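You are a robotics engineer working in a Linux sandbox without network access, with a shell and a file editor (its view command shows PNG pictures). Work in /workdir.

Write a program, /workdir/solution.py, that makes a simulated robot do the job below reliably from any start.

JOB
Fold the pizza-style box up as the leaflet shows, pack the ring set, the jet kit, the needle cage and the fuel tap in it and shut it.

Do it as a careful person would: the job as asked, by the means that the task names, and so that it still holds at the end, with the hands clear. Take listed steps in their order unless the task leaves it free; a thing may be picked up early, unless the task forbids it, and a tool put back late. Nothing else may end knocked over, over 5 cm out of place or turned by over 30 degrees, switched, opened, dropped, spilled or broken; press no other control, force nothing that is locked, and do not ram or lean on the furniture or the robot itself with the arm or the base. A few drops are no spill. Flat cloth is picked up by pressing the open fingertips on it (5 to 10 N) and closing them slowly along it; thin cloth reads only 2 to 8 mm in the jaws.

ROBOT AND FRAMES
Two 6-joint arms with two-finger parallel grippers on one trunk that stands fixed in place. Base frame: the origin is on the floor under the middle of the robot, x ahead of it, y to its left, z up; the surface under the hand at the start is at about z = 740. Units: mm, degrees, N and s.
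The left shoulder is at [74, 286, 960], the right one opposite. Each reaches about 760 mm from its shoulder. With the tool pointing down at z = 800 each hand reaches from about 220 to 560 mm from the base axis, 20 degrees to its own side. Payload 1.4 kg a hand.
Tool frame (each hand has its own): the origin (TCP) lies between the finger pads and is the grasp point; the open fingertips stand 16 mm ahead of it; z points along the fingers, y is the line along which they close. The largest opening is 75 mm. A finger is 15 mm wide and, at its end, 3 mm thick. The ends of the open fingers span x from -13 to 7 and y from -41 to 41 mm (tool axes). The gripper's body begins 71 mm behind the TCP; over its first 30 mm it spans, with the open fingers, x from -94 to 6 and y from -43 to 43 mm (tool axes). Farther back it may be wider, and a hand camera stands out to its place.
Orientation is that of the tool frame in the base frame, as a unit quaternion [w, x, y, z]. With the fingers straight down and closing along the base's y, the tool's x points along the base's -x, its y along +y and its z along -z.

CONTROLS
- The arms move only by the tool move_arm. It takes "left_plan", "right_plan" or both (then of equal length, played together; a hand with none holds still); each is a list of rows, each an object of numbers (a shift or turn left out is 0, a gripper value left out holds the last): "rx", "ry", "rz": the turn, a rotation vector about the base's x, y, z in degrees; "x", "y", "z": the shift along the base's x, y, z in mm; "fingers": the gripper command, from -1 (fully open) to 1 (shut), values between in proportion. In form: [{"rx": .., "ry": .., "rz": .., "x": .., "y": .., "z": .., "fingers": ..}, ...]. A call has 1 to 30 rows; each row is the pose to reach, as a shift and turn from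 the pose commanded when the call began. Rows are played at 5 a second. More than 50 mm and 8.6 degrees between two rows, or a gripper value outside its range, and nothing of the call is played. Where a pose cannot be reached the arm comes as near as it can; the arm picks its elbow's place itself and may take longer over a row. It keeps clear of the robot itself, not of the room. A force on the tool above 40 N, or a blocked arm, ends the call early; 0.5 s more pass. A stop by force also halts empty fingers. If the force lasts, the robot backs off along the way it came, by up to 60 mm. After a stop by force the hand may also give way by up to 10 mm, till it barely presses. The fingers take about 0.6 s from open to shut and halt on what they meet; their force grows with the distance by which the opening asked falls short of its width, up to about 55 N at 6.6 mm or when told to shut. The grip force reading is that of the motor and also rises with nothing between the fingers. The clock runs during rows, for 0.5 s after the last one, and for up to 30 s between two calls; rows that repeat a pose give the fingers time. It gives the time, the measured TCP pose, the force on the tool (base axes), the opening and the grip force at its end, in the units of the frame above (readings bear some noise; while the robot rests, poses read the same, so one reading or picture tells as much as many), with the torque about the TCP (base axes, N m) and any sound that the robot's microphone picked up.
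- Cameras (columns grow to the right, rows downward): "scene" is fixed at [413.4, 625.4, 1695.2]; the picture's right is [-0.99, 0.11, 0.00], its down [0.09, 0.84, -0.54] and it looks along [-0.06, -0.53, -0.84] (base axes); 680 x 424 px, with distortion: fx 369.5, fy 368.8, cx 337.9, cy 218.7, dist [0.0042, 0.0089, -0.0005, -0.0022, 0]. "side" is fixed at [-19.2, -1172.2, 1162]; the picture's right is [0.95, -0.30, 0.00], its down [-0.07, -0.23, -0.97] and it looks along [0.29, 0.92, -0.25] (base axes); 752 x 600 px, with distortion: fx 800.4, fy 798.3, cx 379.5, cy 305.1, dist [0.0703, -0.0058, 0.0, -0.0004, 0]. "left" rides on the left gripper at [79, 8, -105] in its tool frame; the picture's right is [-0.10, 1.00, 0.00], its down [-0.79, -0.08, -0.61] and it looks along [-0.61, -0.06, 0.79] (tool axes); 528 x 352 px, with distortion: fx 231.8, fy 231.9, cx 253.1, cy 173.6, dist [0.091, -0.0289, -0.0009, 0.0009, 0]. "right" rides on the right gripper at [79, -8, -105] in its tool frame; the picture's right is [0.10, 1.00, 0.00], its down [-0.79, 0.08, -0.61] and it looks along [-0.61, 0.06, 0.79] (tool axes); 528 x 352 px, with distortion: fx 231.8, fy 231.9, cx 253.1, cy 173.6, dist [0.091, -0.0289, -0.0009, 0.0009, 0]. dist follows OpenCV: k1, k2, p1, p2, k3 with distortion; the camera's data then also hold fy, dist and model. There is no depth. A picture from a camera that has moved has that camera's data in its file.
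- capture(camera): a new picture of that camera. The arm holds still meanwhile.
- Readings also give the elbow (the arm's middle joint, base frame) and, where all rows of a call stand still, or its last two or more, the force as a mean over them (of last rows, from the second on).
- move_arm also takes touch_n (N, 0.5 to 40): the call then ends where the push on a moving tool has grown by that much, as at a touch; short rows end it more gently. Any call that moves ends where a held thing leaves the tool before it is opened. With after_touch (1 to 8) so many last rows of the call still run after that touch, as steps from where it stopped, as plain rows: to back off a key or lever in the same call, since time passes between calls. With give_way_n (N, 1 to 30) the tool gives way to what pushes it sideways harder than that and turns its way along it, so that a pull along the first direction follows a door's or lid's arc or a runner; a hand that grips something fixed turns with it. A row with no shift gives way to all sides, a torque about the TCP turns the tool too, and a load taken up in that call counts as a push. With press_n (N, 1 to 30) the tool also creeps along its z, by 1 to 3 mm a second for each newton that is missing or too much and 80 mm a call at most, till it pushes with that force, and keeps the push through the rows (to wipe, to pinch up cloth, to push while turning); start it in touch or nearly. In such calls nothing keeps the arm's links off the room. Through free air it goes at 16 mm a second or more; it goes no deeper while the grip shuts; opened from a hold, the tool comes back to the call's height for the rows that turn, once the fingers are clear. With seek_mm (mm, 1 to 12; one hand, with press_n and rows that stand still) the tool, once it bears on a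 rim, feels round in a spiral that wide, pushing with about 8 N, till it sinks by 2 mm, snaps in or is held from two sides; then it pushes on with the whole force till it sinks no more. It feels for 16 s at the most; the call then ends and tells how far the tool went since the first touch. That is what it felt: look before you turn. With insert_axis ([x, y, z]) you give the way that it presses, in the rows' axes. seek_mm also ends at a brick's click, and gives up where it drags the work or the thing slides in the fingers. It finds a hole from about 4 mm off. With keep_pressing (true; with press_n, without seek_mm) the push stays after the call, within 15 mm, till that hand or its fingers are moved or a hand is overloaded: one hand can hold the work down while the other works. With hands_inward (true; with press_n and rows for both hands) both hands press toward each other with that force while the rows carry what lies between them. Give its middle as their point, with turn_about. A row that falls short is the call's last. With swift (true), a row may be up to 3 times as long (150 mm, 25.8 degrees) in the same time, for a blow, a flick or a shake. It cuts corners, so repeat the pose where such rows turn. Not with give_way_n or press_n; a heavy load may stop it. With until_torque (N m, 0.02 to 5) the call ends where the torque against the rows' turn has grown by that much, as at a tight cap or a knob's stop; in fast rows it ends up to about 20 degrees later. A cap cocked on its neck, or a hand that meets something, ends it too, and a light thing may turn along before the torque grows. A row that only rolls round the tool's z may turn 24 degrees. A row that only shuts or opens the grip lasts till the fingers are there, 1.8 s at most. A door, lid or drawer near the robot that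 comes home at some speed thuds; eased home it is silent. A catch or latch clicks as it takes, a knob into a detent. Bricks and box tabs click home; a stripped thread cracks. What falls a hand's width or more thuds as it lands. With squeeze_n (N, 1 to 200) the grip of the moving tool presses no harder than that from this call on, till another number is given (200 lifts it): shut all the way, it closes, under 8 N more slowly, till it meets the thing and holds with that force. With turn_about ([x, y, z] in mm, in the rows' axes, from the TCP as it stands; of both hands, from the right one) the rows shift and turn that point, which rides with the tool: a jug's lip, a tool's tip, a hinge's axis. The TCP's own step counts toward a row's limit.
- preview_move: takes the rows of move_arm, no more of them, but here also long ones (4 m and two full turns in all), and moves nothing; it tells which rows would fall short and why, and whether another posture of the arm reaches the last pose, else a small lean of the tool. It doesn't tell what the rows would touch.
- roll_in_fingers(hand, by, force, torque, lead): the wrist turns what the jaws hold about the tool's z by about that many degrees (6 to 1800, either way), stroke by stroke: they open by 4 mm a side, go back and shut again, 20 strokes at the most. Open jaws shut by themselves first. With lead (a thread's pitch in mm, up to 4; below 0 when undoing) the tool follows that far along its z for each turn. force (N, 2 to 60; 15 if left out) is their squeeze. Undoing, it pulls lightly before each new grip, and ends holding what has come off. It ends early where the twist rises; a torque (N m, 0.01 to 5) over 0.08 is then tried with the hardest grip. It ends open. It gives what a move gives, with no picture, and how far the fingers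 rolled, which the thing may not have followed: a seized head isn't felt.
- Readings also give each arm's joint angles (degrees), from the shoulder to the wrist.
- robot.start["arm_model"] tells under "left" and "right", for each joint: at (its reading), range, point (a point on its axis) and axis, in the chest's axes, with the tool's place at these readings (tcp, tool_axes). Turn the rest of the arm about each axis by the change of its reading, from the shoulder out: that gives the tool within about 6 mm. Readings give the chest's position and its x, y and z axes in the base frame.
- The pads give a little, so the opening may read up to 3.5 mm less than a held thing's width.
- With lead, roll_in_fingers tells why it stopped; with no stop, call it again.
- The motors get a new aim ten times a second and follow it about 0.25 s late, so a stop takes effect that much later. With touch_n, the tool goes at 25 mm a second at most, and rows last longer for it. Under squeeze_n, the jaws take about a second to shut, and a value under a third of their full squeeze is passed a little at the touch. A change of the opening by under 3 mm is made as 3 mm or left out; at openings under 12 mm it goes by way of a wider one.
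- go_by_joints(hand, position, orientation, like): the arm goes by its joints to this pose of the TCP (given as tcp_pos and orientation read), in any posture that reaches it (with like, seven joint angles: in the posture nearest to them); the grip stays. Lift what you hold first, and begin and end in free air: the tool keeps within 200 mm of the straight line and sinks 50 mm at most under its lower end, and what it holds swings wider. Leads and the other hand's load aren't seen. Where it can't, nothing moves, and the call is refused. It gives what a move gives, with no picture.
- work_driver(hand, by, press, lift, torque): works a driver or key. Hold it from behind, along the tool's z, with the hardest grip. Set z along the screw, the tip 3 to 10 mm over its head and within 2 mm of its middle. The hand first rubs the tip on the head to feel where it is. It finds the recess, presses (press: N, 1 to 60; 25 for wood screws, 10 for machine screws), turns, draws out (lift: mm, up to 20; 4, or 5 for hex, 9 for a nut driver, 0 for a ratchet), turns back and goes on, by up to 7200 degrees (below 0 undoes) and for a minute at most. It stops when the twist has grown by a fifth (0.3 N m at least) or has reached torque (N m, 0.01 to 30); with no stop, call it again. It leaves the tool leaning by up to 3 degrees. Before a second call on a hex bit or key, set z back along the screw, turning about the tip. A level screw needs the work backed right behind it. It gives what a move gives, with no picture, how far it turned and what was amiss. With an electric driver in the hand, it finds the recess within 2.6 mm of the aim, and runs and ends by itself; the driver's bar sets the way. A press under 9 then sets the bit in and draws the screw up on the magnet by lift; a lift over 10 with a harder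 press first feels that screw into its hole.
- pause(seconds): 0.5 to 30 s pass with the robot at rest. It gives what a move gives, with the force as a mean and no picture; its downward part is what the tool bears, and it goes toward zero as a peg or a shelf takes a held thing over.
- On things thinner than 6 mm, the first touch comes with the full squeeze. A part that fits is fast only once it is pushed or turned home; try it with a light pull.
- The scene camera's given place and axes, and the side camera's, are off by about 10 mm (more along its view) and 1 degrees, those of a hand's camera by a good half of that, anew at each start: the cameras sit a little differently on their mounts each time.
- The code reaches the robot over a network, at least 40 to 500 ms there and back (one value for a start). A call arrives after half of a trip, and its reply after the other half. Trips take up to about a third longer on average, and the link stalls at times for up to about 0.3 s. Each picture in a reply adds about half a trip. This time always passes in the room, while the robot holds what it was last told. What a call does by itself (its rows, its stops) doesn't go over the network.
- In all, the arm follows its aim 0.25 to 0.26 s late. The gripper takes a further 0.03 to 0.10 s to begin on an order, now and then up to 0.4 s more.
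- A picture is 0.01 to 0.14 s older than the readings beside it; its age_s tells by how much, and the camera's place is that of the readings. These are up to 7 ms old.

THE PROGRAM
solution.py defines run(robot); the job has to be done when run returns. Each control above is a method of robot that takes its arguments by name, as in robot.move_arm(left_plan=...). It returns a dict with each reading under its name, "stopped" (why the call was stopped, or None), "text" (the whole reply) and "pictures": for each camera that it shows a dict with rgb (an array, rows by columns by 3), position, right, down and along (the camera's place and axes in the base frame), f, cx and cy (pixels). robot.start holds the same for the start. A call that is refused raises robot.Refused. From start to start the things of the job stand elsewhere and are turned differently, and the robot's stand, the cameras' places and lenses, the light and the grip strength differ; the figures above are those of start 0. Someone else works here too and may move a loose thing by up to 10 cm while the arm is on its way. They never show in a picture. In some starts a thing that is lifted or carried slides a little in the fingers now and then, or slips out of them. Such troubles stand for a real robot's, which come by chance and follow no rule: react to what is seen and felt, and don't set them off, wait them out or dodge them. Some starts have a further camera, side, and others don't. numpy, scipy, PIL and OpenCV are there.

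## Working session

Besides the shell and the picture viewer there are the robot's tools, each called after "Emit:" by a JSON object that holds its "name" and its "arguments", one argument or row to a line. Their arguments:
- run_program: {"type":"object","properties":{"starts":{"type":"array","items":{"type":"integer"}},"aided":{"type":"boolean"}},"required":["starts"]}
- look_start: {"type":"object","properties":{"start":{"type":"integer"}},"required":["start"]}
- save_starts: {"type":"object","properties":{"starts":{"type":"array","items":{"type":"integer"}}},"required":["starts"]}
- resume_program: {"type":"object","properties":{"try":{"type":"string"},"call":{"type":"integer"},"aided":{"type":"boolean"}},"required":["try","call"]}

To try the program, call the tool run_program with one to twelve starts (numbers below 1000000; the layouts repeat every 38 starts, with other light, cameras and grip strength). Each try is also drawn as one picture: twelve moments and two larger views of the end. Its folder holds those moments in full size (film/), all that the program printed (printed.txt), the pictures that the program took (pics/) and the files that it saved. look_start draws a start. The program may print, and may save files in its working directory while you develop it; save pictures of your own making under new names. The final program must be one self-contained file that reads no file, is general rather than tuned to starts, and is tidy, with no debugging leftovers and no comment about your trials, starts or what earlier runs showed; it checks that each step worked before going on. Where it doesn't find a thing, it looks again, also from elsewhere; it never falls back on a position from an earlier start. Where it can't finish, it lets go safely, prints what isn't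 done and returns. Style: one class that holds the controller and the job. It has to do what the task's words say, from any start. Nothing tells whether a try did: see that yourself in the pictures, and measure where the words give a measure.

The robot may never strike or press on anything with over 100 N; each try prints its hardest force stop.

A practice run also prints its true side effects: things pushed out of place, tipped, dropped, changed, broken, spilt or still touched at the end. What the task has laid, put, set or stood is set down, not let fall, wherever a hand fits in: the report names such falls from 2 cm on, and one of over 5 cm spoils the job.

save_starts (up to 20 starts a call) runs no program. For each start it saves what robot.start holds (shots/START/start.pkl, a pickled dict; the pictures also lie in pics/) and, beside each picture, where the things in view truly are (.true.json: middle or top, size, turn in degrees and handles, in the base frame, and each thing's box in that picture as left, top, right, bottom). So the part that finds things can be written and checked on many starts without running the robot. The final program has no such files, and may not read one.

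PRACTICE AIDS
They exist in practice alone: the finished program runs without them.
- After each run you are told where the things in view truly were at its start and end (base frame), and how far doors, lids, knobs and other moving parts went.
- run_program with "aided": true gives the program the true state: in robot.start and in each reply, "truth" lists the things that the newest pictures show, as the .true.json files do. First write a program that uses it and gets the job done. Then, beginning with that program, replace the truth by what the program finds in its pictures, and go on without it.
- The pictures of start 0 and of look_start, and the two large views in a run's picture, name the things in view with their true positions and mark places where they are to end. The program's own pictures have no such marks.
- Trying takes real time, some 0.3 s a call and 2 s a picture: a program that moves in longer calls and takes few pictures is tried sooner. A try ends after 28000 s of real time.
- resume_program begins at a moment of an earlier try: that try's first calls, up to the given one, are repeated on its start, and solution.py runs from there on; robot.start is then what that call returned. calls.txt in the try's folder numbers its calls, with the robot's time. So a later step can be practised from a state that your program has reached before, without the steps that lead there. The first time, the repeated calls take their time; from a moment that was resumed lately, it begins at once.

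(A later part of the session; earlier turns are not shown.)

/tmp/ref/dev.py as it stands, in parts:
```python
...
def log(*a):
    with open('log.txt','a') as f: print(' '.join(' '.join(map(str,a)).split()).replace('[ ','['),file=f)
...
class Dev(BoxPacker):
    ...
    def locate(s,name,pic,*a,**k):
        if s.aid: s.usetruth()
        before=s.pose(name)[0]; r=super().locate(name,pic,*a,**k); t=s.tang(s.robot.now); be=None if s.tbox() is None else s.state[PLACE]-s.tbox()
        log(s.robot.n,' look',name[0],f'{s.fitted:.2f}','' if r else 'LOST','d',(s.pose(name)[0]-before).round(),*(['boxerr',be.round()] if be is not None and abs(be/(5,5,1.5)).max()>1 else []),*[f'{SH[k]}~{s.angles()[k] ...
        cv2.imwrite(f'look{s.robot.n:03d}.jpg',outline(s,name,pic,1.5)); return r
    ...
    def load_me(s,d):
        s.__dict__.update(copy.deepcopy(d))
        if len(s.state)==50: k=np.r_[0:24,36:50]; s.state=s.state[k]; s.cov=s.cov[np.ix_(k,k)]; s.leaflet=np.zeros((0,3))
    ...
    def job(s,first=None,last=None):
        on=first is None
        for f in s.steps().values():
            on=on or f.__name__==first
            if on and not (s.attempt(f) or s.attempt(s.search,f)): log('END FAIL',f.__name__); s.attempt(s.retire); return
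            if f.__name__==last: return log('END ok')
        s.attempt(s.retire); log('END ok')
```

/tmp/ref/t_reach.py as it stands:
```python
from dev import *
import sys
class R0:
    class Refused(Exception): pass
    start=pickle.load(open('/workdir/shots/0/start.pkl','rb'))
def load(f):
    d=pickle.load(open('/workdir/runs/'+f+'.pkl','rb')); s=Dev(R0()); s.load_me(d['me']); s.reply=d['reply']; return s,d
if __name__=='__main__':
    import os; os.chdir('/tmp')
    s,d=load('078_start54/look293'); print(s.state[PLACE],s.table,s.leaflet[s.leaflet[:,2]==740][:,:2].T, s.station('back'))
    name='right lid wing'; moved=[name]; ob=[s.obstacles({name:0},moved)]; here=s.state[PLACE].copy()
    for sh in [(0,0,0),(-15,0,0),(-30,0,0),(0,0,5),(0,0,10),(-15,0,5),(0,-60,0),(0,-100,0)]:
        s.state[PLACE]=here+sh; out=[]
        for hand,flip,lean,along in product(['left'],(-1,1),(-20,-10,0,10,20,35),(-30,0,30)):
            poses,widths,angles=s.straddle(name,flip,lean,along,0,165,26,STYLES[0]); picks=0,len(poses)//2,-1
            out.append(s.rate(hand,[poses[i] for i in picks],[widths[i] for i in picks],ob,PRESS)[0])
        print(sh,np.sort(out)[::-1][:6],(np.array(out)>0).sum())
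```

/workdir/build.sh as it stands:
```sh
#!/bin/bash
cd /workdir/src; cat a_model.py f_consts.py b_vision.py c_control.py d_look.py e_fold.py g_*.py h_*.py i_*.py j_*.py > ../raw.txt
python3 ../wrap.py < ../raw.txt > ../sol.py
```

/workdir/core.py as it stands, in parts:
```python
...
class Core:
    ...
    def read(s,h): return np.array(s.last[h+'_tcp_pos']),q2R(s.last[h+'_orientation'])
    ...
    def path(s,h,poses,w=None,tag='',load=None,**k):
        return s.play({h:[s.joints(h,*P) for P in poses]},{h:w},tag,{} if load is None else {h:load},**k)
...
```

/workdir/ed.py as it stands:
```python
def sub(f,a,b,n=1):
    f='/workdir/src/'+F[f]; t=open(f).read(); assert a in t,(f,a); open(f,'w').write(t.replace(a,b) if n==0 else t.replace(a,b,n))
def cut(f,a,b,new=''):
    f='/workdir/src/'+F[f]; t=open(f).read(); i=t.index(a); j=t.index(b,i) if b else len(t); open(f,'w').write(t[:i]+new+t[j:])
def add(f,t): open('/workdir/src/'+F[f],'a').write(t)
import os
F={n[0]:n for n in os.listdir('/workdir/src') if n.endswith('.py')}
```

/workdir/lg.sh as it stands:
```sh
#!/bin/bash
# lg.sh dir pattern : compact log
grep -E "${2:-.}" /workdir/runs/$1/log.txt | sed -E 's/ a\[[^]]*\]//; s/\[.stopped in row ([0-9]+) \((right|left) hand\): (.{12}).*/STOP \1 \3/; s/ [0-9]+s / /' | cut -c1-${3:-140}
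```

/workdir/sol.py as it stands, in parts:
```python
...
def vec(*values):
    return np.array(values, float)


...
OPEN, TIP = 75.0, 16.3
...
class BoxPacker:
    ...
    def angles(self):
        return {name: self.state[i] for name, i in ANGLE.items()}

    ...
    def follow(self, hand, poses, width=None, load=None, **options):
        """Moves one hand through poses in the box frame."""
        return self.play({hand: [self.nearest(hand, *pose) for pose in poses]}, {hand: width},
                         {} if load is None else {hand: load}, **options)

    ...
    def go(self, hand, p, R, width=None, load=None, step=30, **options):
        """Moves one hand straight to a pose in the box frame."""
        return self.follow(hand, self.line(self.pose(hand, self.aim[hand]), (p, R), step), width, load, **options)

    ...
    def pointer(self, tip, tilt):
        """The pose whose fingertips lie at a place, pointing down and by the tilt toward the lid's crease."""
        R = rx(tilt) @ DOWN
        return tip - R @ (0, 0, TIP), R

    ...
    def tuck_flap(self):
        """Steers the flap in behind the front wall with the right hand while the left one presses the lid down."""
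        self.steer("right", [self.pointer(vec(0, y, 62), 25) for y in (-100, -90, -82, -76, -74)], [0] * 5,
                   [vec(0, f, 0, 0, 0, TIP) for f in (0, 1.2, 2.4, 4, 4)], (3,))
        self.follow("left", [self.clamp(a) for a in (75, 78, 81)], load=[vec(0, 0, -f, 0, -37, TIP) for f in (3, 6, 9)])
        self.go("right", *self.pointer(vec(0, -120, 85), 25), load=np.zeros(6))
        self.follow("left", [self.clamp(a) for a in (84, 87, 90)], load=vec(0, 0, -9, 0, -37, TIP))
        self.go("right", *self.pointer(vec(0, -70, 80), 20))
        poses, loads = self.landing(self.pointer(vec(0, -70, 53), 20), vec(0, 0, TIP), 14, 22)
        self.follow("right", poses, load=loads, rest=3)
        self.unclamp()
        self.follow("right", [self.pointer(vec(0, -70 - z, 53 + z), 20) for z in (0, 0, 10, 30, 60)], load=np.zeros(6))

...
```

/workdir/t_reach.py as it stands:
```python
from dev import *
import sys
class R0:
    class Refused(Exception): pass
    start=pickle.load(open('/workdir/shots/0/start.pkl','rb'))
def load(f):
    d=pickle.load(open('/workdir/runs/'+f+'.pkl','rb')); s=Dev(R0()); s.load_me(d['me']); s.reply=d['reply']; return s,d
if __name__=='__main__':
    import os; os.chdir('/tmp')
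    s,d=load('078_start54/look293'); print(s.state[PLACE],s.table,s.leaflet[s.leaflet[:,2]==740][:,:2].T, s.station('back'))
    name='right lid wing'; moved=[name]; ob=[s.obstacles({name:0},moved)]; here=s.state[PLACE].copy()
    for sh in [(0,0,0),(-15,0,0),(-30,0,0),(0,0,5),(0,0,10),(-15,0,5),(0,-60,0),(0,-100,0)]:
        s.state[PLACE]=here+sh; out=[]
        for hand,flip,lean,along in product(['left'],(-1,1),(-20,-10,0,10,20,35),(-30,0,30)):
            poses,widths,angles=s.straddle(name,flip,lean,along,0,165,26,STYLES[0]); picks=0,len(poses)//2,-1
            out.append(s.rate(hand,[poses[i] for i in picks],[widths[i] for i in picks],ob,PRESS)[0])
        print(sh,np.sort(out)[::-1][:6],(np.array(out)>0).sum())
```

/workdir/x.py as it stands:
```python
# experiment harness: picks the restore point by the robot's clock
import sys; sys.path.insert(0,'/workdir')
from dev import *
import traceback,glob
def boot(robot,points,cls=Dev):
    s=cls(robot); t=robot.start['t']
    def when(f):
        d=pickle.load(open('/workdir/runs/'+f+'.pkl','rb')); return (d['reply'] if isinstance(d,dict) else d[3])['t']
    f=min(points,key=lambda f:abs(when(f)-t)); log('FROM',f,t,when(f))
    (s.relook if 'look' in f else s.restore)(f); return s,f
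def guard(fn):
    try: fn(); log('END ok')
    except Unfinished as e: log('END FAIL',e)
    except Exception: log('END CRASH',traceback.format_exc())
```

```bash
cd /workdir; python3 - <<'E'
import glob,re
for d in sorted(glob.glob('runs/08[456]_start*'))+sorted(glob.glob('runs/07[89]_start*')):
    L=open(d+'/log.txt').read().split('\n'); cur={'LID':0,'FL':0,'BW':0}; out=[]; k=0
    for l in L:
        if '|' in l:
            for n,v in re.findall(r'\b(LID|FL|BW)=(-?\d+)',l.split('|')[1]): cur[n]=int(v)
        m=re.match(r'\d+ \d+s (tuck_flap|lower_lid) (\w):\[(.*?)\] e\[(.*?)\]',l)
        if m and m[1]=='tuck_flap':
            k+=1
            if k<=5:
                p=m[3].split(); out.append((f"y{p[1]} z{p[2]} " if k in(2,) else f"z{p[2]} " if k==3 else '')+f"{cur['LID']}/{cur['FL']}")
        elif m and k==0: pre=f"{cur['BW']}/{cur['LID']}/{cur['FL']}"
    if out: print(d[5:8],d.split('start')[1],pre,'|',' | '.join(out))
E
```

```text
084 123 90/60/66 | 60/92 | y-75 z81 60/105 | z68 70/119 | 92/88 | 92/88
084 70 90/62/67 | 62/91 | y-73 z80 62/106 | z65 71/118 | 92/93 | 92/93
084 79 90/67/64 | 64/96 | y-75 z80 62/109 | z63 80/116 | 94/88 | 92/90
084 83 90/65/63 | 65/91 | y-78 z77 64/104 | z62 82/116 | 93/88 | 92/90
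084 84 90/62/65 | 59/91 | y-74 z79 59/107 | z70 68/119 | 92/88 | 92/88
084 87 90/63/64 | 63/92 | y-76 z78 63/104 | z66 73/118 | 94/87 | 92/90
084 88 90/62/64 | 59/88 | y-74 z80 59/103 | z67 70/119 | 92/88 | 92/88
084 89 90/65/65 | 65/96 | y-77 z78 63/105 | z61 82/117 | 93/88 | 92/89
084 93 90/58/65 | 56/79 | y-75 z79 55/95 | z64 69/119 | 94/88 | 92/90
084 96 90/61/64 | 61/90 | y-75 z81 61/104 | z65 72/118 | 93/88 | 93/88
084 97 90/64/64 | 61/94 | y-75 z78 61/106 | z70 72/117 | 86/106 | 86/106
085 200 90/62/65 | 62/84 | y-70 z81 62/109 | z68 68/120 | 92/88 | 92/88
085 201 90/67/62 | 65/92 | y-77 z77 63/105 | z66 78/117 | 94/86 | 92/89
085 202 90/66/70 | 66/95 | y-75 z78 63/113 | z69 69/118 | 93/95 | 93/95
085 203 90/66/64 | 66/92 | y-75 z77 63/110 | z68 72/117 | 93/88 | 92/90
085 204 90/68/62 | 66/87 | y-75 z78 64/108 | z69 71/116 | 94/87 | 92/89
085 206 90/66/64 | 66/91 | y-76 z78 63/108 | z70 70/117 | 92/88 | 92/88
085 207 90/67/66 | 65/94 | y-75 z80 62/112 | z72 68/118 | 93/88 | 92/89
085 208 90/63/66 | 63/92 | y-75 z81 63/105 | z64 72/118 | 93/88 | 93/90
085 209 90/67/65 | 65/96 | y-76 z80 62/114 | z72 66/120 | 94/88 | 92/90
085 210 90/61/66 | 61/92 | y-75 z79 61/103 | z65 72/118 | 87/105 | 85/106
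085 211 90/66/63 | 66/94 | y-76 z78 63/106 | z67 71/118 | 92/88 | 92/88
086 212 90/65/65 | 65/98 | y-79 z78 63/105 | z67 71/117 | 94/88 | 92/90
086 213 90/66/66 | 65/94 | y-77 z79 63/108 | z68 71/117 | 93/88 | 92/90
086 214 90/67/67 | 67/90 | y-77 z78 64/106 | z63 80/116 | 94/94 | 92/96
086 215 90/64/65 | 64/93 | y-77 z78 64/105 | z66 72/117 | 92/89 | 92/89
086 216 90/71/68 | 68/102 | y-76 z80 66/120 | z67 80/115 | 93/95 | 93/97
086 227 90/67/65 | 65/91 | y-77 z79 63/108 | z65 80/115 | 93/88 | 92/90
086 229 90/64/65 | 64/95 | y-77 z78 64/104 | z67 72/118 | 92/88 | 92/88
086 230 90/65/63 | 65/94 | y-74 z77 63/108 | z66 74/117 | 85/48 | 86/36
086 243 90/68/64 | 66/96 | y-73 z79 64/118 | z68 77/118 | 93/97 | 93/97
086 245 90/58/63 | 56/77 | y-76 z80 56/90 | z62 75/118 | 93/86 | 93/86
086 249 90/68/66 | 65/101 | y-77 z79 63/113 | z71 68/117 | 94/95 | 92/98
086 281 90/60/66 | 60/86 | y-73 z78 60/103 | z65 75/118 | 93/88 | 92/90
078 100 90/64/62 | 64/91 | y-78 z78 64/102 | z60 83/115 | 94/87 | 92/90
078 52 90/64/64 | 64/92 | y-76 z78 64/105 | z63 82/116 | 94/88 | 92/90
078 55 90/62/65 | 62/91 | y-76 z80 62/104 | z62 81/116 | 94/88 | 92/90
078 57 90/65/65 | 65/91 | y-76 z78 63/102 | z63 81/117 | 94/88 | 92/91
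078 59 90/62/65 | 62/92 | y-75 z79 62/104 | z62 81/117 | 94/88 | 92/90
078 60 90/65/64 | 65/96 | y-76 z77 63/106 | z63 82/116 | 93/93 | 93/93
078 61 90/60/65 | 60/82 | y-73 z81 60/102 | z60 80/117 | 94/88 | 92/90
078 63 90/66/65 | 64/92 | y-75 z78 64/107 | z63 80/117 | 94/88 | 92/91
078 64 90/65/65 | 65/91 | y-77 z77 63/103 | z62 82/116 | 93/94 | 93/94
078 65 90/63/65 | 63/96 | y-76 z80 63/105 | z62 80/117 | 94/88 | 92/90
078 94 90/66/61 | 66/91 | y-78 z79 63/101 | z63 81/116 | 94/86 | 92/89
079 66 90/63/65 | 63/92 | y-76 z80 63/104 | z63 81/118 | 93/88 | 92/90
079 67 90/62/65 | 62/93 | y-76 z80 62/106 | z64 81/117 | 93/88 | 92/90
079 69 90/64/64 | 62/94 | y-78 z79 62/102 | z61 82/116 | 94/88 | 92/91
079 71 90/66/64 | 66/88 | y-75 z78 63/105 | z63 81/115 | 93/88 | 93/88
079 72 90/60/63 | 60/82 | y-74 z80 60/99 | z59 82/116 | 94/87 | 92/90
079 73 90/62/65 | 62/91 | y-75 z79 62/105 | z64 80/117 | 94/88 | 92/90
079 75 90/63/65 | 63/91 | y-76 z79 63/104 | z62 82/116 | 93/88 | 93/89
079 92 90/61/62 | 61/89 | y-74 z80 61/104 | z64 79/117 | 94/88 | 92/90
```

```bash
cd /workdir; ls runs/079_start66 | grep -v look | head -30; ls -d src_old*/*; for f in runs/079_start66/solution.py runs/079_start66/program.py; do [ -f $f ] && sed -n '/def clamp/,/def unclamp/p' $f; done; for r in 079_start66 079_start69 086_start229 086_start215; do grep -E " (lower_lid|tuck_flap) " runs/$r/log.txt | sed -n 3,8p | sed -E 's/ [0-9]+s / /; s/(ring|jet |need|fuel)\[[^]]*\]//g' | cut -c1-140; echo; done
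```

```text
calls.txt
clear_way.pkl
film
film.png
fold_front.pkl
fold_sides.pkl
fold_wings.pkl
lift_lid.pkl
log.txt
pack_parts.pkl
pics
printed.txt
retire.pkl
shut.pkl
solution.py
survey.pkl
turn_back_ears.pkl
turn_front_ears.pkl
src_old1/a_model.py
src_old1/b_vision.py
src_old1/c_control.py
src_old1/d_look.py
src_old1/e_fold.py
src_old1/f_consts.py
src_old1/g_front.py
src_old1/h_lid.py
src_old1/old_e_fold.txt
src_old1/old_iron.txt
src_old2/a_model.py
src_old2/b_vision.py
src_old2/c_control.py
src_old2/d_look.py
src_old2/e_fold.py
src_old2/f_consts.py
src_old2/g_front.py
src_old2/h_lid.py
src_old2/i_parts.py
src_old2/j_job.py
src_old2/old_e_fold.txt
src_old2/old_iron.txt
    def clamp(self, lid, width=OPEN):
        """The pose with one fingertip on the lid and, when wide open, the other behind the back wall."""
        front = self.on_lid(90, lid, 65, 2)
        R = rx(-np.degrees(np.arccos((96 - front[1]) / OPEN)) if width == OPEN else -38) @ DOWN
        return front - R @ (0, -width / 2, TIP), R

    def lower_lid(self, low):
        """Pushes the lid over while the right hand stops the box; True if it came down till the flap hangs before the box."""
        self.get_behind()
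        self.holder = "left"
        if not self.approach("right", *self.pointer(vec(0, -115, 45), 50, 0), 0):
            return False
        self.go("right", *self.pointer(vec(0, -97, 36), 50, 0), free=True)
        self.follow("left", [self.pusher(a, low) for a in np.linspace(18, 122, 14)])
        lids, widths = (38, 44, 50, 56, 62, 68, 72), (15, 30, 45, 60, OPEN, OPEN, OPEN)
        self.follow("left", [self.clamp(*step) for step in zip(lids, widths)], widths)
        self.follow("right", [self.pointer(vec(0, y, z), tilt, 0) for y, z, tilt in ((-105, 42, 45), (-115, 55, 37), (-115, 62, 30), (-110, 62, 25))], free=True)
        return self.pose("left")[0][2] < self.clamp(72)[0][2] + 13

    def tuck_flap(self):
        """Steers the flap in behind the front wall with the right hand while the left one presses the lid down."""
        self.steer("right", [self.pointer(vec(0, y, 62), 25, 0) for y in (-100, -90, -82, -76, -74)], [0] * 5,
                   [vec(0, f, 0, 0, 0, TIP) for f in (0, 1.2, 2.4, 4, 4)], (3,))
        self.follow("left", [self.clamp(a) for a in (75, 78, 81)], load=[vec(0, 0, -f, 0, -37, TIP) for f in (3, 6, 9)])
        self.go("right", *self.pointer(vec(0, -120, 85), 25, 0), load=np.zeros(6))
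        self.follow("left", [self.clamp(a) for a in (84, 87, 90)], load=vec(0, 0, -9, 0, -37, TIP))
        self.go("right", *self.pointer(vec(0, -70, 80), 20, 0))
        poses, loads = self.landing(self.pointer(vec(0, -70, 53), 20, 0), vec(0, 0, TIP), 14, 22)
        self.follow("right", poses, load=loads, rest=3)
        self.unclamp()
        self.follow("right", [self.pointer(vec(0, -70 - z, 53 + z), 20, 0) for z in (0, 0, 10, 30, 60)], load=np.zeros(6))

    def unclamp(self):
350 lower_lid l:[0 66 76] e[0 -5 7] a[-2 0 0] F[-7 2 3] w75/1 D12 | 364 -1 -8 RBE=90 IW=89 LID=63
351 lower_lid r:[0 -115 79] e[0 1 2] a[0 0 0] F[-7 -3 1] w0/40 D5 |
352 tuck_flap r:[0 -84 77] e[0 5 1] a[1 0 0] F[-6 -6 1] w0/40 D14 | FL=92
353 tuck_flap r:[0 -76 80] e[0 8 3] a[1 0 0] F[-7 -6 1] w0/40 D14 | FL=104
354 tuck_flap l:[0 71 63] e[0 2 0] a[-1 0 0] F[-4 3 12] w75/1 D41 | BW=86 LID=81 FL=118
355 tuck_flap r:[2 -127 102] e[2 0 2] a[0 -1 0] F[5 2 -1] w0/40 D8 | 363 3 -8  LBE=91 BW=89 LID=93 FL=88

416 lower_lid l:[1 67 74] e[1 -4 5] a[-2 0 0] F[-6 2 3] w75/0 D10 |  RBE=90 LID=64
417 lower_lid r:[0 -115 77] e[0 1 0] a[1 0 0] F[-7 -3 1] w0/36 D4 |
418 tuck_flap r:[1 -84 78] e[1 5 2] a[0 0 0] F[-7 -5 1] w0/37 D13 | LID=62 FL=94
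419 tuck_flap r:[-1 -78 79] e[0 7 3] a[1 0 0] F[-6 -6 0] w0/37 D15 | FL=102
420 tuck_flap l:[0 72 61] e[0 4 -2] a[-1 1 0] F[-4 3 12] w75/0 D42 | LBE=89 BW=86 LID=82 FL=116
421 tuck_flap r:[2 -126 101] e[2 1 1] a[0 0 0] F[5 2 -1] w0/37 D8 | 378 -2 -9 BW=88 LID=94 FL=88

396 lower_lid l:[3 73 74] e[3 2 4] a[-1 0 0] F[-7 3 3] w75/0 D10 |   RBE=90 LID=64
397 lower_lid r:[-2 -116 77] e[-2 1 0] a[1 0 1] F[-6 -3 1] w0/44 D4 |
398 tuck_flap r:[1 -84 77] e[1 5 0] a[0 0 0] F[-7 -5 0] w0/44 D14 | FL=95
399 tuck_flap r:[1 -77 78] e[2 7 1] a[1 0 0] F[-6 -6 0] w0/44 D15 | 385 14 -4 FL=104
400 tuck_flap l:[2 73 67] e[2 4 4] a[-2 0 0] F[-5 5 12] w75/0 D44 | LID=72 FL=118
401 tuck_flap r:[2 -127 100] e[2 0 0] a[0 0 0] F[5 2 0] w0/44 D8 | LID=92 FL=88

383 lower_lid l:[1 73 74] e[1 2 5] a[-1 0 0] F[-8 3 3] w75/0 D10 | 387 -6 -9 LID=64
384 lower_lid r:[0 -115 77] e[0 2 1] a[1 0 0] F[-6 -2 1] w0/43 D4 |
385 tuck_flap r:[1 -85 77] e[1 4 0] a[0 0 0] F[-6 -4 1] w0/43 D14 | FL=93
386 tuck_flap r:[-2 -77 78] e[-2 7 2] a[1 0 0] F[-6 -6 0] w0/42 D15 | FL=105
387 tuck_flap l:[0 73 66] e[0 4 3] a[-1 1 0] F[-4 4 12] w75/2 D48 | LID=72 FL=117
388 tuck_flap r:[2 -129 102] e[2 -2 2] a[0 0 -1] F[6 2 -1] w0/43 D7 | 385 -3 -9 LID=92 FL=89
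```

```bash
cd /workdir; python3 - <<'E'
from ed import *
sub('h','''        self.go("right", *self.pointer(vec(0, -120, 85), 25), load=np.zeros(6))
''','''        backing = [(y, 62) for y in (-74, -74, -74, -75, -77, -80, -83, -86, -90)] + [(-100, 70), (-120, 85)]
        self.follow("right", [self.pointer(vec(0, y, z), 25) for y, z in backing],
                    load=[vec(0, f, 0, 0, 0, TIP) for f in (3.5, 2.6, 1.7, 0.8, 0)])
''')
E
./build.sh; cat > solution.py <<'E'
import sys; sys.path.insert(0,'/workdir')
from x import *
def run(robot):
    s,f=boot(robot,['086_start230/pack_parts'],cls=Dev); s.job('shut')
E
```

```text
(no output)
```

Emit:
{"name": "resume_program", "arguments": {
  "try": "086_start230",
  "call": 402,
  "aided": true
}}

```text
start 230: the program ran to its end; ended at 1033 s after 21 calls; force stops 1, the hardest at 40 N; side effects: none; picture: runs/087_start230/film.png
truly, at the start (base frame, mm): pizza-style box middle [451.0, 95.0, 741.0], turned -21.0 degrees; ring set middle [455.0, -300.0, 749.0], turned -6.0 degrees; pizza-style box inside top [451.0, 97.0, 743.0], turned -21.0 degrees; jet kit middle [373.0, -216.0, 750.0], turned -78.0 degrees; needle cage middle [653.0, -106.0, 750.0], turned -114.0 degrees; fuel tap middle [577.0, -380.0, 750.0], turned -29.0 degrees; pizza-style box left front ear middle [305.0, 26.0, 741.0], turned to -0.0 degrees (shut 90.0, open 0.0); pizza-style box left side middle [347.0, 135.0, 741.0], turned to 0.0 degrees (shut 90.0, open 0.0); pizza-style box front wall middle [408.0, -13.0, 741.0], turned to -0.0 degrees (shut 90.0, open 0.0); pizza-style box wall top middle [398.0, -39.0, 741.0], turned to -0.0 degrees (shut 90.0, open 0.0); pizza-style box inner wall middle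 [388.0, -65.0, 741.0], turned to 0.0 degrees (shut 90.0, open 0.0); pizza-style box left back ear middle [389.0, 243.0, 741.0], turned to 0.0 degrees (shut 90.0, open 0.0); pizza-style box right front ear middle [511.0, -55.0, 741.0], turned to -0.0 degrees (shut 90.0, open 0.0); pizza-style box back wall middle [493.0, 203.0, 741.0], turned to -0.0 degrees (shut 90.0, open 0.0); pizza-style box right side middle [554.0, 55.0, 741.0], turned to 0.0 degrees (shut 90.0, open 0.0); pizza-style box left lid wing middle [440.0, 346.0, 741.0], turned to 0.0 degrees (shut 90.0, open 0.0)
truly, at the end (base frame, mm): pizza-style box middle [390.0, 13.0, 741.0], turned -8.0 degrees; ring set middle [366.0, 57.0, 752.0], turned 83.0 degrees; pizza-style box inside top [390.0, 15.0, 743.0], turned -8.0 degrees; jet kit middle [354.0, -10.0, 753.0], turned -97.0 degrees; needle cage middle [433.0, 50.0, 753.0], turned -97.0 degrees; fuel tap middle [420.0, -17.0, 753.0], turned 81.0 degrees; pizza-style box left back ear middle [343.0, 108.0, 766.0], turned to 89.4 degrees (shut 90.0, open 0.0); pizza-style box wall top middle [379.0, -75.0, 791.0], turned to 87.8 degrees (shut 90.0, open 0.0); pizza-style box back wall middle [403.0, 105.0, 766.0], turned to 87.3 degrees (shut 90.0, open 0.0); pizza-style box front wall middle [378.0, -78.0, 766.0], turned to 89.4 degrees (shut 90.0, open 0.0); pizza-style box left front ear middle [322.0, -67.0, 766.0], turned to 89.6 degrees (shut 90.0, open 0.0); pizza-style box inner wall middle [379.0, -71.0, 767.0], turned to 91.4 degrees (shut 90.0, open 0.0); pizza-style box lid flap middle [380.0, -67.0, 773.0], turned to 87.8 degrees (shut 90.0, open 0.0); pizza-style box right front ear middle [435.0, -82.0, 766.0], turned to 89.6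 degrees (shut 90.0, open 0.0); pizza-style box right back ear middle [461.0, 93.0, 766.0], turned to 89.4 degrees (shut 90.0, open 0.0); pizza-style box left lid wing middle [309.0, 27.0, 773.0], turned to 87.9 degrees (shut 90.0, open 0.0)
truly, parts that move: pizza-style box left front ear turns from 90 (shut) to 0 (open) degrees: -0 at the start, -4.3 to 142 on the way, 89.6 at the end; pizza-style box left side turns from 90 (shut) to 0 (open) degrees: 0 at the start, 0 to 136.7 on the way, 89.6 at the end; pizza-style box front wall turns from 90 (shut) to 0 (open) degrees: -0 at the start, -0.2 to 90.7 on the way, 89.4 at the end; pizza-style box wall top turns from 90 (shut) to 0 (open) degrees: -0 at the start, -0.1 to 90.6 on the way, 87.8 at the end; pizza-style box inner wall turns from 90 (shut) to 0 (open) degrees: 0 at the start, -0.1 to 125.3 on the way, 91.4 at the end; pizza-style box left back ear turns from 90 (shut) to 0 (open) degrees: 0 at the start, -4.3 to 164.7 on the way, 89.4 at the end; pizza-style box right front ear turns from 90 (shut) to 0 (open) degrees: -0 at the start, -1.6 to 142.8 on the way, 89.6 at the end; pizza-style box back wall turns from 90 (shut) to 0 (open) degrees: -0 at the start, -0.9 to 90.5 on the way, 87.3 at the end
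```

```bash
cd /workdir; ./lg.sh 087_start230 "lower_lid|tuck_flap|unclamp|look|END|FAIL|MARK" 150 | sed -E 's/(ring|jet |need|fuel)\[[^]]*\]//g'; sed -n '/def tuck_flap/,/def unclamp/p' src/h_lid.py
```

```text
406 look r 0.63 d [3. -0. -0.] boxerr [-10. -3. -2.] |
407 lower_lid r:[-8 -107 40] e[-8 2 -6] F[-5 -4 4] w0/42 D8 |
408 lower_lid l:[1 72 124] e[1 1 3] F[-1 2 -2] w0/42 D10 | BW=90 LID=27
409 lower_lid l:[0 73 74] e[0 2 4] F[-7 2 2] w75/0 D10 | 391 14 -7    LID=66
410 lower_lid r:[-1 -116 72] e[-1 1 -5] F[-7 -4 1] w0/41 D2 |
411 tuck_flap r:[1 -84 72] e[1 5 -4] F[-7 -7 1] w0/42 D16 | FL=94
412 tuck_flap r:[0 -78 75] e[1 7 -5] F[-4 -5 0] w0/42 D19 | LID=64 FL=102
413 tuck_flap l:[0 76 62] e[0 7 -1] F[-4 4 11] w75/0 D42 | BW=88 LID=81 FL=116
414 tuck_flap r:[1 -126 97] e[1 1 -2] F[5 4 -1] w0/42 D9 | LID=94 FL=86
415 tuck_flap l:[0 74 51] e[0 7 -4] F[-4 4 11] w75/0 D37 | BW=90 LID=92 FL=89
416 tuck_flap r:[-5 -71 91] e[-5 5 -4] F[-6 -5 0] w0/42 D6 |
417 tuck_flap r:[-3 -77 59] e[-3 -1 -9] F[1 2 17] w0/42 D67 | 
418 unclamp l:[0 206 186] e[0 2 1] F[-1 0 -4] w75/0 D13 |
419 tuck_flap r:[4 -135 128] e[4 1 0] F[6 3 -1] w0/41 D10 |
421 look r 0.68 d [-1. 0. -0.] boxerr [-9. -3. -0.] |
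MARK shut call 421 22:14:23 [390. 13. -8.] LS=90 RS=90 LFE=90 RFE=90 LBE=90 RBE=90 FW=89 WT=88 IW=91 BW=90 LID=92 LW=88 RW=92 FL=88
MARK retire call 423 22:14:30 [390. 13. -8.] LS=90 RS=90 LFE=90 RFE=90 LBE=89 RBE=89 FW=89 WT=88 IW=91 BW=87 LID=92 LW=88 RW=92 FL=88
END ok
    def tuck_flap(self):
        """Steers the flap in behind the front wall with the right hand while the left one presses the lid down."""
        self.steer("right", [self.pointer(vec(0, y, 62), 25) for y in (-100, -90, -82, -76, -74)], [0] * 5,
                   [vec(0, f, 0, 0, 0, TIP) for f in (0, 1.2, 2.4, 4, 4)], (3,))
        self.follow("left", [self.clamp(a) for a in (75, 78, 81)], load=[vec(0, 0, -f, 0, -37, TIP) for f in (3, 6, 9)])
        backing = [(y, 62) for y in (-74, -74, -74, -75, -77, -80, -83, -86, -90)] + [(-100, 70), (-120, 85)]
        self.follow("right", [self.pointer(vec(0, y, z), 25) for y, z in backing],
                    load=[vec(0, f, 0, 0, 0, TIP) for f in (3.5, 2.6, 1.7, 0.8, 0)])
        self.follow("left", [self.clamp(a) for a in (84, 87, 90)], load=vec(0, 0, -9, 0, -37, TIP))
        self.go("right", *self.pointer(vec(0, -70, 80), 20))
        poses, loads = self.landing(self.pointer(vec(0, -70, 53), 20), vec(0, 0, TIP), 14, 22)
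        self.follow("right", poses, load=loads, rest=3)
        self.unclamp()
        self.follow("right", [self.pointer(vec(0, -70 - z, 53 + z), 20) for z in (0, 0, 10, 30, 60)], load=np.zeros(6))

    def unclamp(self):
```

```bash
cd /workdir; cat > solution.py <<'E'
import sys; sys.path.insert(0,'/workdir')
from x import *
class V(Dev):
    off=vec(0,0,0)
    def pointer(s,tip,tilt): return super().pointer(tip+s.off*(tilt==25),tilt)
    def tuck_flap(s):
        s.off=vec(0,6,0); super().tuck_flap(); s.off=vec(0,0,0)
def run(robot):
    s,f=boot(robot,['086_start230/pack_parts'],cls=V); s.job('shut')
E
```

```text
(no output)
```

Emit:
{"name": "resume_program", "arguments": {
  "try": "086_start230",
  "call": 402,
  "aided": true
}}

```text
start 230: the program ran to its end; ended at 1033 s after 21 calls; force stops 0; side effects: none; picture: runs/088_start230/film.png
truly, at the start (base frame, mm): pizza-style box middle [451.0, 95.0, 741.0], turned -21.0 degrees; ring set middle [455.0, -300.0, 749.0], turned -6.0 degrees; pizza-style box inside top [451.0, 97.0, 743.0], turned -21.0 degrees; jet kit middle [373.0, -216.0, 750.0], turned -78.0 degrees; needle cage middle [653.0, -106.0, 750.0], turned -114.0 degrees; fuel tap middle [577.0, -380.0, 750.0], turned -29.0 degrees; pizza-style box left front ear middle [305.0, 26.0, 741.0], turned to -0.0 degrees (shut 90.0, open 0.0); pizza-style box left side middle [347.0, 135.0, 741.0], turned to 0.0 degrees (shut 90.0, open 0.0); pizza-style box front wall middle [408.0, -13.0, 741.0], turned to -0.0 degrees (shut 90.0, open 0.0); pizza-style box wall top middle [398.0, -39.0, 741.0], turned to -0.0 degrees (shut 90.0, open 0.0); pizza-style box inner wall middle [388.0, -65.0, 741.0], turned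 to 0.0 degrees (shut 90.0, open 0.0); pizza-style box left back ear middle [389.0, 243.0, 741.0], turned to 0.0 degrees (shut 90.0, open 0.0); pizza-style box right front ear middle [511.0, -55.0, 741.0], turned to -0.0 degrees (shut 90.0, open 0.0); pizza-style box back wall middle [493.0, 203.0, 741.0], turned to -0.0 degrees (shut 90.0, open 0.0); pizza-style box right side middle [554.0, 55.0, 741.0], turned to 0.0 degrees (shut 90.0, open 0.0); pizza-style box left lid wing middle [440.0, 346.0, 741.0], turned to 0.0 degrees (shut 90.0, open 0.0)
truly, at the end (base frame, mm): pizza-style box middle [389.0, 15.0, 741.0], turned -7.0 degrees; ring set middle [365.0, 59.0, 752.0], turned 84.0 degrees; pizza-style box inside top [390.0, 16.0, 743.0], turned -7.0 degrees; jet kit middle [354.0, -9.0, 753.0], turned -97.0 degrees; needle cage middle [432.0, 51.0, 753.0], turned -96.0 degrees; fuel tap middle [420.0, -15.0, 753.0], turned 82.0 degrees; pizza-style box left back ear middle [342.0, 110.0, 766.0], turned to 89.4 degrees (shut 90.0, open 0.0); pizza-style box wall top middle [378.0, -73.0, 791.0], turned to 87.7 degrees (shut 90.0, open 0.0); pizza-style box back wall middle [401.0, 107.0, 766.0], turned to 87.3 degrees (shut 90.0, open 0.0); pizza-style box front wall middle [378.0, -77.0, 766.0], turned to 89.4 degrees (shut 90.0, open 0.0); pizza-style box inner wall middle [379.0, -69.0, 767.0], turned to 91.5 degrees (shut 90.0, open 0.0); pizza-style box lid flap middle [379.0, -65.0, 774.0], turned to 87.9 degrees (shut 90.0, open 0.0); pizza-style box right back ear middle [459.0, 95.0, 766.0], turned to 89.4 degrees (shut 90.0, open 0.0); pizza-style box left lid wing middle [308.0, 29.0, 773.0], turned to 87.9 degrees (shut 90.0, open 0.0); pizza-style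 box left side middle [303.0, 26.0, 766.0], turned to 89.6 degrees (shut 90.0, open 0.0); pizza-style box lid middle [390.0, 22.0, 792.0], turned to 91.5 degrees (shut 90.0, open 0.0)
truly, parts that move: pizza-style box left front ear turns from 90 (shut) to 0 (open) degrees: -0 at the start, -0 to -0 on the way, -0 at the end; pizza-style box left side turns from 90 (shut) to 0 (open) degrees: 0 at the start, 0 to 89.6 on the way, 89.6 at the end; pizza-style box front wall turns from 90 (shut) to 0 (open) degrees: -0 at the start, -0 to 89.4 on the way, 89.4 at the end; pizza-style box wall top turns from 90 (shut) to 0 (open) degrees: -0 at the start, -0 to 88 on the way, 87.7 at the end; pizza-style box inner wall turns from 90 (shut) to 0 (open) degrees: 0 at the start, 0 to 91.5 on the way, 91.5 at the end; pizza-style box left back ear turns from 90 (shut) to 0 (open) degrees: 0 at the start, 0 to 90.2 on the way, 89.4 at the end; pizza-style box right front ear turns from 90 (shut) to 0 (open) degrees: -0 at the start, -0 to 89.6 on the way, 89.6 at the end; pizza-style box back wall turns from 90 (shut) to 0 (open) degrees: -0 at the start, -0 to 90.5 on the way, 87.3 at the end
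```

```bash
cd /workdir; ./lg.sh 088_start230 "tuck_flap|unclamp|look|END|FAIL|MARK" 150 | sed -E 's/(ring|jet |need|fuel)\[[^]]*\]//g'
```

```text
406 look r 0.66 d [4. -0. -0.] boxerr [-13. -3. -2.] |
411 tuck_flap r:[1 -78 72] e[1 5 -5] F[-6 -5 1] w0/41 D17 | FL=102
412 tuck_flap r:[0 -72 75] e[1 7 -6] F[-4 -6 -1] w0/42 D20 | LID=64 FL=110
413 tuck_flap l:[1 74 66] e[1 6 3] F[-4 5 12] w75/0 D46 | BW=87 LID=77 FL=116
414 tuck_flap r:[2 -120 98] e[2 1 -2] F[5 4 -1] w0/42 D9 | 389 15 -7 LID=94 FL=85
415 tuck_flap l:[1 74 51] e[1 6 -4] F[-7 4 11] w75/0 D37 | BW=90 LID=92 FL=89
416 tuck_flap r:[-4 -71 91] e[-4 4 -5] F[-7 -5 0] w0/42 D6 |
417 tuck_flap r:[-4 -77 59] e[-4 -1 -9] F[1 2 17] w0/42 D67 |
418 unclamp l:[0 206 185] e[0 2 0] F[0 0 -4] w75/0 D13 |
419 tuck_flap r:[3 -135 128] e[3 1 0] F[4 3 0] w0/41 D9 | BW=87
421 look r 0.69 d [-7. -3. 4.] BW~83(87) LID~96(92) |
MARK shut call 421 22:35:47 [389. 15. -7.] LS=90 RS=90 LFE=90 RFE=90 LBE=90 RBE=90 FW=89 WT=88 IW=92 BW=87 LID=92 LW=88 RW=92 FL=88
MARK retire call 423 22:35:54 [389. 15. -7.] LS=90 RS=90 LFE=90 RFE=90 LBE=89 RBE=89 FW=89 WT=88 IW=92 BW=87 LID=92 LW=88 RW=92 FL=88
END ok
```

```bash
cd /workdir; cat > t_final.py <<'E'
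from dev import *
import t_reach,glob,sys,os
from multiprocessing import Pool
def one(f):
    s,d=t_reach.load(f); out=[]
    for extra in ([],[(52,57,0)]):
        s.load_me(d['me'])
        sprung=[(87,78,70),*extra,*((w,l,70) for w in (25,40,60) for l in (5,30,50))]
        r=BoxPacker.locate(s,d['name'],d['pic'],[dict(zip(("back wall","lid","lid flap"),a)) for a in sprung])
        out.append(f"{r:.2f}({s.fitted:.2f}) "+'/'.join(f"{s.angles()[k]:.0f}" for k in ("back wall","lid","lid flap")))
    K={k[16:]:v['now'] for k,v in d['known'].items() if 'now' in v}
    return f"{f} true {K['back wall']:.0f}/{K['lid']:.0f}/{K['lid flap']:.0f} | "+' | '.join(out)
if __name__=='__main__':
    F=[]
    for f in sorted(glob.glob('runs/08[456]_start*/look*.pkl')):
        if int(f[-7:-4])>330 and pickle.load(open(f,'rb'))['tag']=='shut': F.append(f[5:-4])
    os.chdir('/tmp')
    with Pool(2) as p:
        for r in p.imap(one,F): print(r,flush=True)
E
OMP_NUM_THREADS=1 python3 t_final.py
```

```text
084_start123/look417 true 87/92/88 | 0.75(0.75) 90/88/89 | 0.75(0.75) 90/88/89
084_start123/look436 true 90/92/87 | 0.63(0.63) 91/80/78 | 0.63(0.63) 91/80/78
084_start123/look455 true 90/93/87 | 0.66(0.66) 91/77/77 | 0.66(0.66) 91/77/77
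084_start123/look470 true 87/93/87 | 0.60(0.60) 89/82/75 | 0.60(0.60) 89/82/75
084_start70/look387 true 90/92/88 | 0.79(0.79) 90/89/86 | 0.79(0.79) 90/89/86
084_start79/look425 true 87/92/88 | 0.72(0.72) 89/88/88 | 0.72(0.72) 89/88/88
084_start83/look372 true 87/92/88 | 0.79(0.79) 91/87/86 | 0.79(0.79) 91/87/86
084_start84/look412 true 90/92/88 | 0.83(0.83) 94/84/73 | 0.83(0.83) 94/84/73
084_start87/look402 true 91/92/88 | 0.71(0.71) 89/89/88 | 0.71(0.71) 89/89/88
084_start88/look424 true 90/92/88 | 0.80(0.80) 90/87/88 | 0.80(0.80) 90/87/88
084_start89/look414 true 90/92/88 | 0.78(0.78) 90/87/88 | 0.78(0.78) 90/87/88
084_start93/look496 true 91/92/88 | 0.76(0.76) 89/89/89 | 0.76(0.76) 89/89/89
084_start96/look413 true 90/92/88 | 0.72(0.72) 89/88/88 | 0.72(0.72) 89/88/88
084_start97/look428 true 49/50/82 | 0.75(0.75) 53/45/70 | 0.75(0.75) 53/45/70
084_start97/look439 true 84/53/82 | 0.70(0.70) 55/50/77 | 0.70(0.70) 55/50/77
084_start97/look458 true 49/51/82 | 0.71(0.71) 52/47/78 | 0.71(0.71) 52/47/78
084_start97/look473 true 83/53/82 | 0.69(0.69) 55/49/78 | 0.69(0.69) 55/49/78
084_start97/look484 true 84/53/81 | 0.71(0.71) 55/49/77 | 0.71(0.71) 55/49/77
084_start97/look495 true 85/53/81 | 0.66(0.66) 56/49/77 | 0.66(0.66) 56/49/77
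085_start200/look423 true 90/92/88 | 0.78(0.78) 90/87/87 | 0.78(0.78) 90/87/87
085_start201/look416 true 90/93/87 | 0.74(0.74) 88/90/89 | 0.74(0.74) 88/90/89
085_start202/look388 true 90/92/89 | 0.77(0.77) 90/87/87 | 0.77(0.77) 90/87/87
085_start203/look404 true 91/93/87 | 0.78(0.78) 91/86/86 | 0.78(0.78) 91/86/86
085_start204/look361 true 90/93/87 | 0.68(0.68) 89/88/87 | 0.68(0.68) 89/88/87
085_start206/look407 true 90/92/88 | 0.78(0.78) 89/88/87 | 0.78(0.78) 89/88/87
085_start207/look452 true 91/92/89 | 0.76(0.76) 89/88/88 | 0.76(0.76) 89/88/88
085_start208/look393 true 91/92/88 | 0.73(0.73) 89/89/86 | 0.73(0.73) 89/89/86
085_start209/look398 true 91/91/88 | 0.71(0.71) 92/78/79 | 0.71(0.71) 92/78/79
085_start209/look417 true 90/92/87 | 0.73(0.73) 82/95/86 | 0.73(0.73) 82/95/86
085_start210/look430 true 49/50/84 | 0.71(0.71) 53/46/68 | 0.71(0.71) 53/46/68
085_start210/look449 true 49/51/84 | 0.67(0.67) 54/47/69 | 0.67(0.67) 54/47/69
085_start210/look468 true 87/91/88 | 0.79(0.79) 90/87/88 | 0.79(0.79) 90/87/88
085_start211/look429 true 91/92/88 | 0.72(0.72) 90/88/86 | 0.72(0.72) 90/88/86
086_start212/look398 true 87/91/88 | 0.72(0.72) 92/78/79 | 0.72(0.72) 92/78/79
086_start212/look417 true 90/92/88 | 0.78(0.78) 90/87/88 | 0.78(0.78) 90/87/88
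086_start213/look426 true 91/92/88 | 0.75(0.75) 90/87/87 | 0.75(0.75) 90/87/87
086_start214/look463 true 87/92/88 | 0.66(0.66) 88/89/87 | 0.66(0.66) 88/89/87
086_start215/look395 true 90/92/88 | 0.77(0.77) 90/87/87 | 0.77(0.77) 90/87/87
086_start216/look429 true 87/92/88 | 0.68(0.68) 91/79/77 | 0.68(0.68) 91/79/77
086_start216/look448 true 87/92/87 | 0.59(0.59) 97/80/88 | 0.59(0.59) 97/80/88
086_start216/look467 true 88/94/86 | 0.71(0.71) 91/86/87 | 0.71(0.71) 91/86/87
086_start227/look449 true 87/92/88 | 0.75(0.75) 89/89/87 | 0.75(0.75) 89/89/87
086_start229/look408 true 90/91/88 | 0.78(0.78) 88/90/89 | 0.78(0.78) 88/90/89
086_start230/look421 true 89/56/-4 | 0.65(0.65) 58/48/70 | 0.67(0.67) 55/52/-2
086_start230/look432 true 68/58/-4 | 0.00(0.36) 87/90/88 | 0.00(0.36) 87/90/88
086_start230/look455 true 51/57/-5 | 0.49(0.49) 58/48/74 | 0.55(0.55) 56/50/-1
086_start230/look470 true 67/59/-5 | 0.00(0.35) 87/90/88 | 0.00(0.40) 87/90/88
086_start243/look567 true 87/92/88 | 0.71(0.71) 88/90/87 | 0.71(0.71) 88/90/87
086_start245/look478 true 89/94/86 | 0.77(0.77) 90/87/86 | 0.77(0.77) 90/87/86
086_start249/look449 true 91/91/88 | 0.77(0.77) 89/89/88 | 0.77(0.77) 89/89/88
086_start281/look446 true 87/92/88 | 0.79(0.79) 90/88/87 | 0.79(0.79) 90/88/87
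```

```bash
cd /workdir; python3 - <<'E'
import cv2,numpy as np
A=[cv2.imread(f'runs/{f}.jpg') for f in ('086_start212/look398','086_start212/look417','086_start230/look455','086_start230/look470')]
cv2.imwrite('v/fin.png',cv2.resize(np.vstack([np.hstack(A[:2]),np.hstack(A[2:])]),None,fx=.85,fy=.85,interpolation=cv2.INTER_AREA))
E
```

```text
(no output)
```

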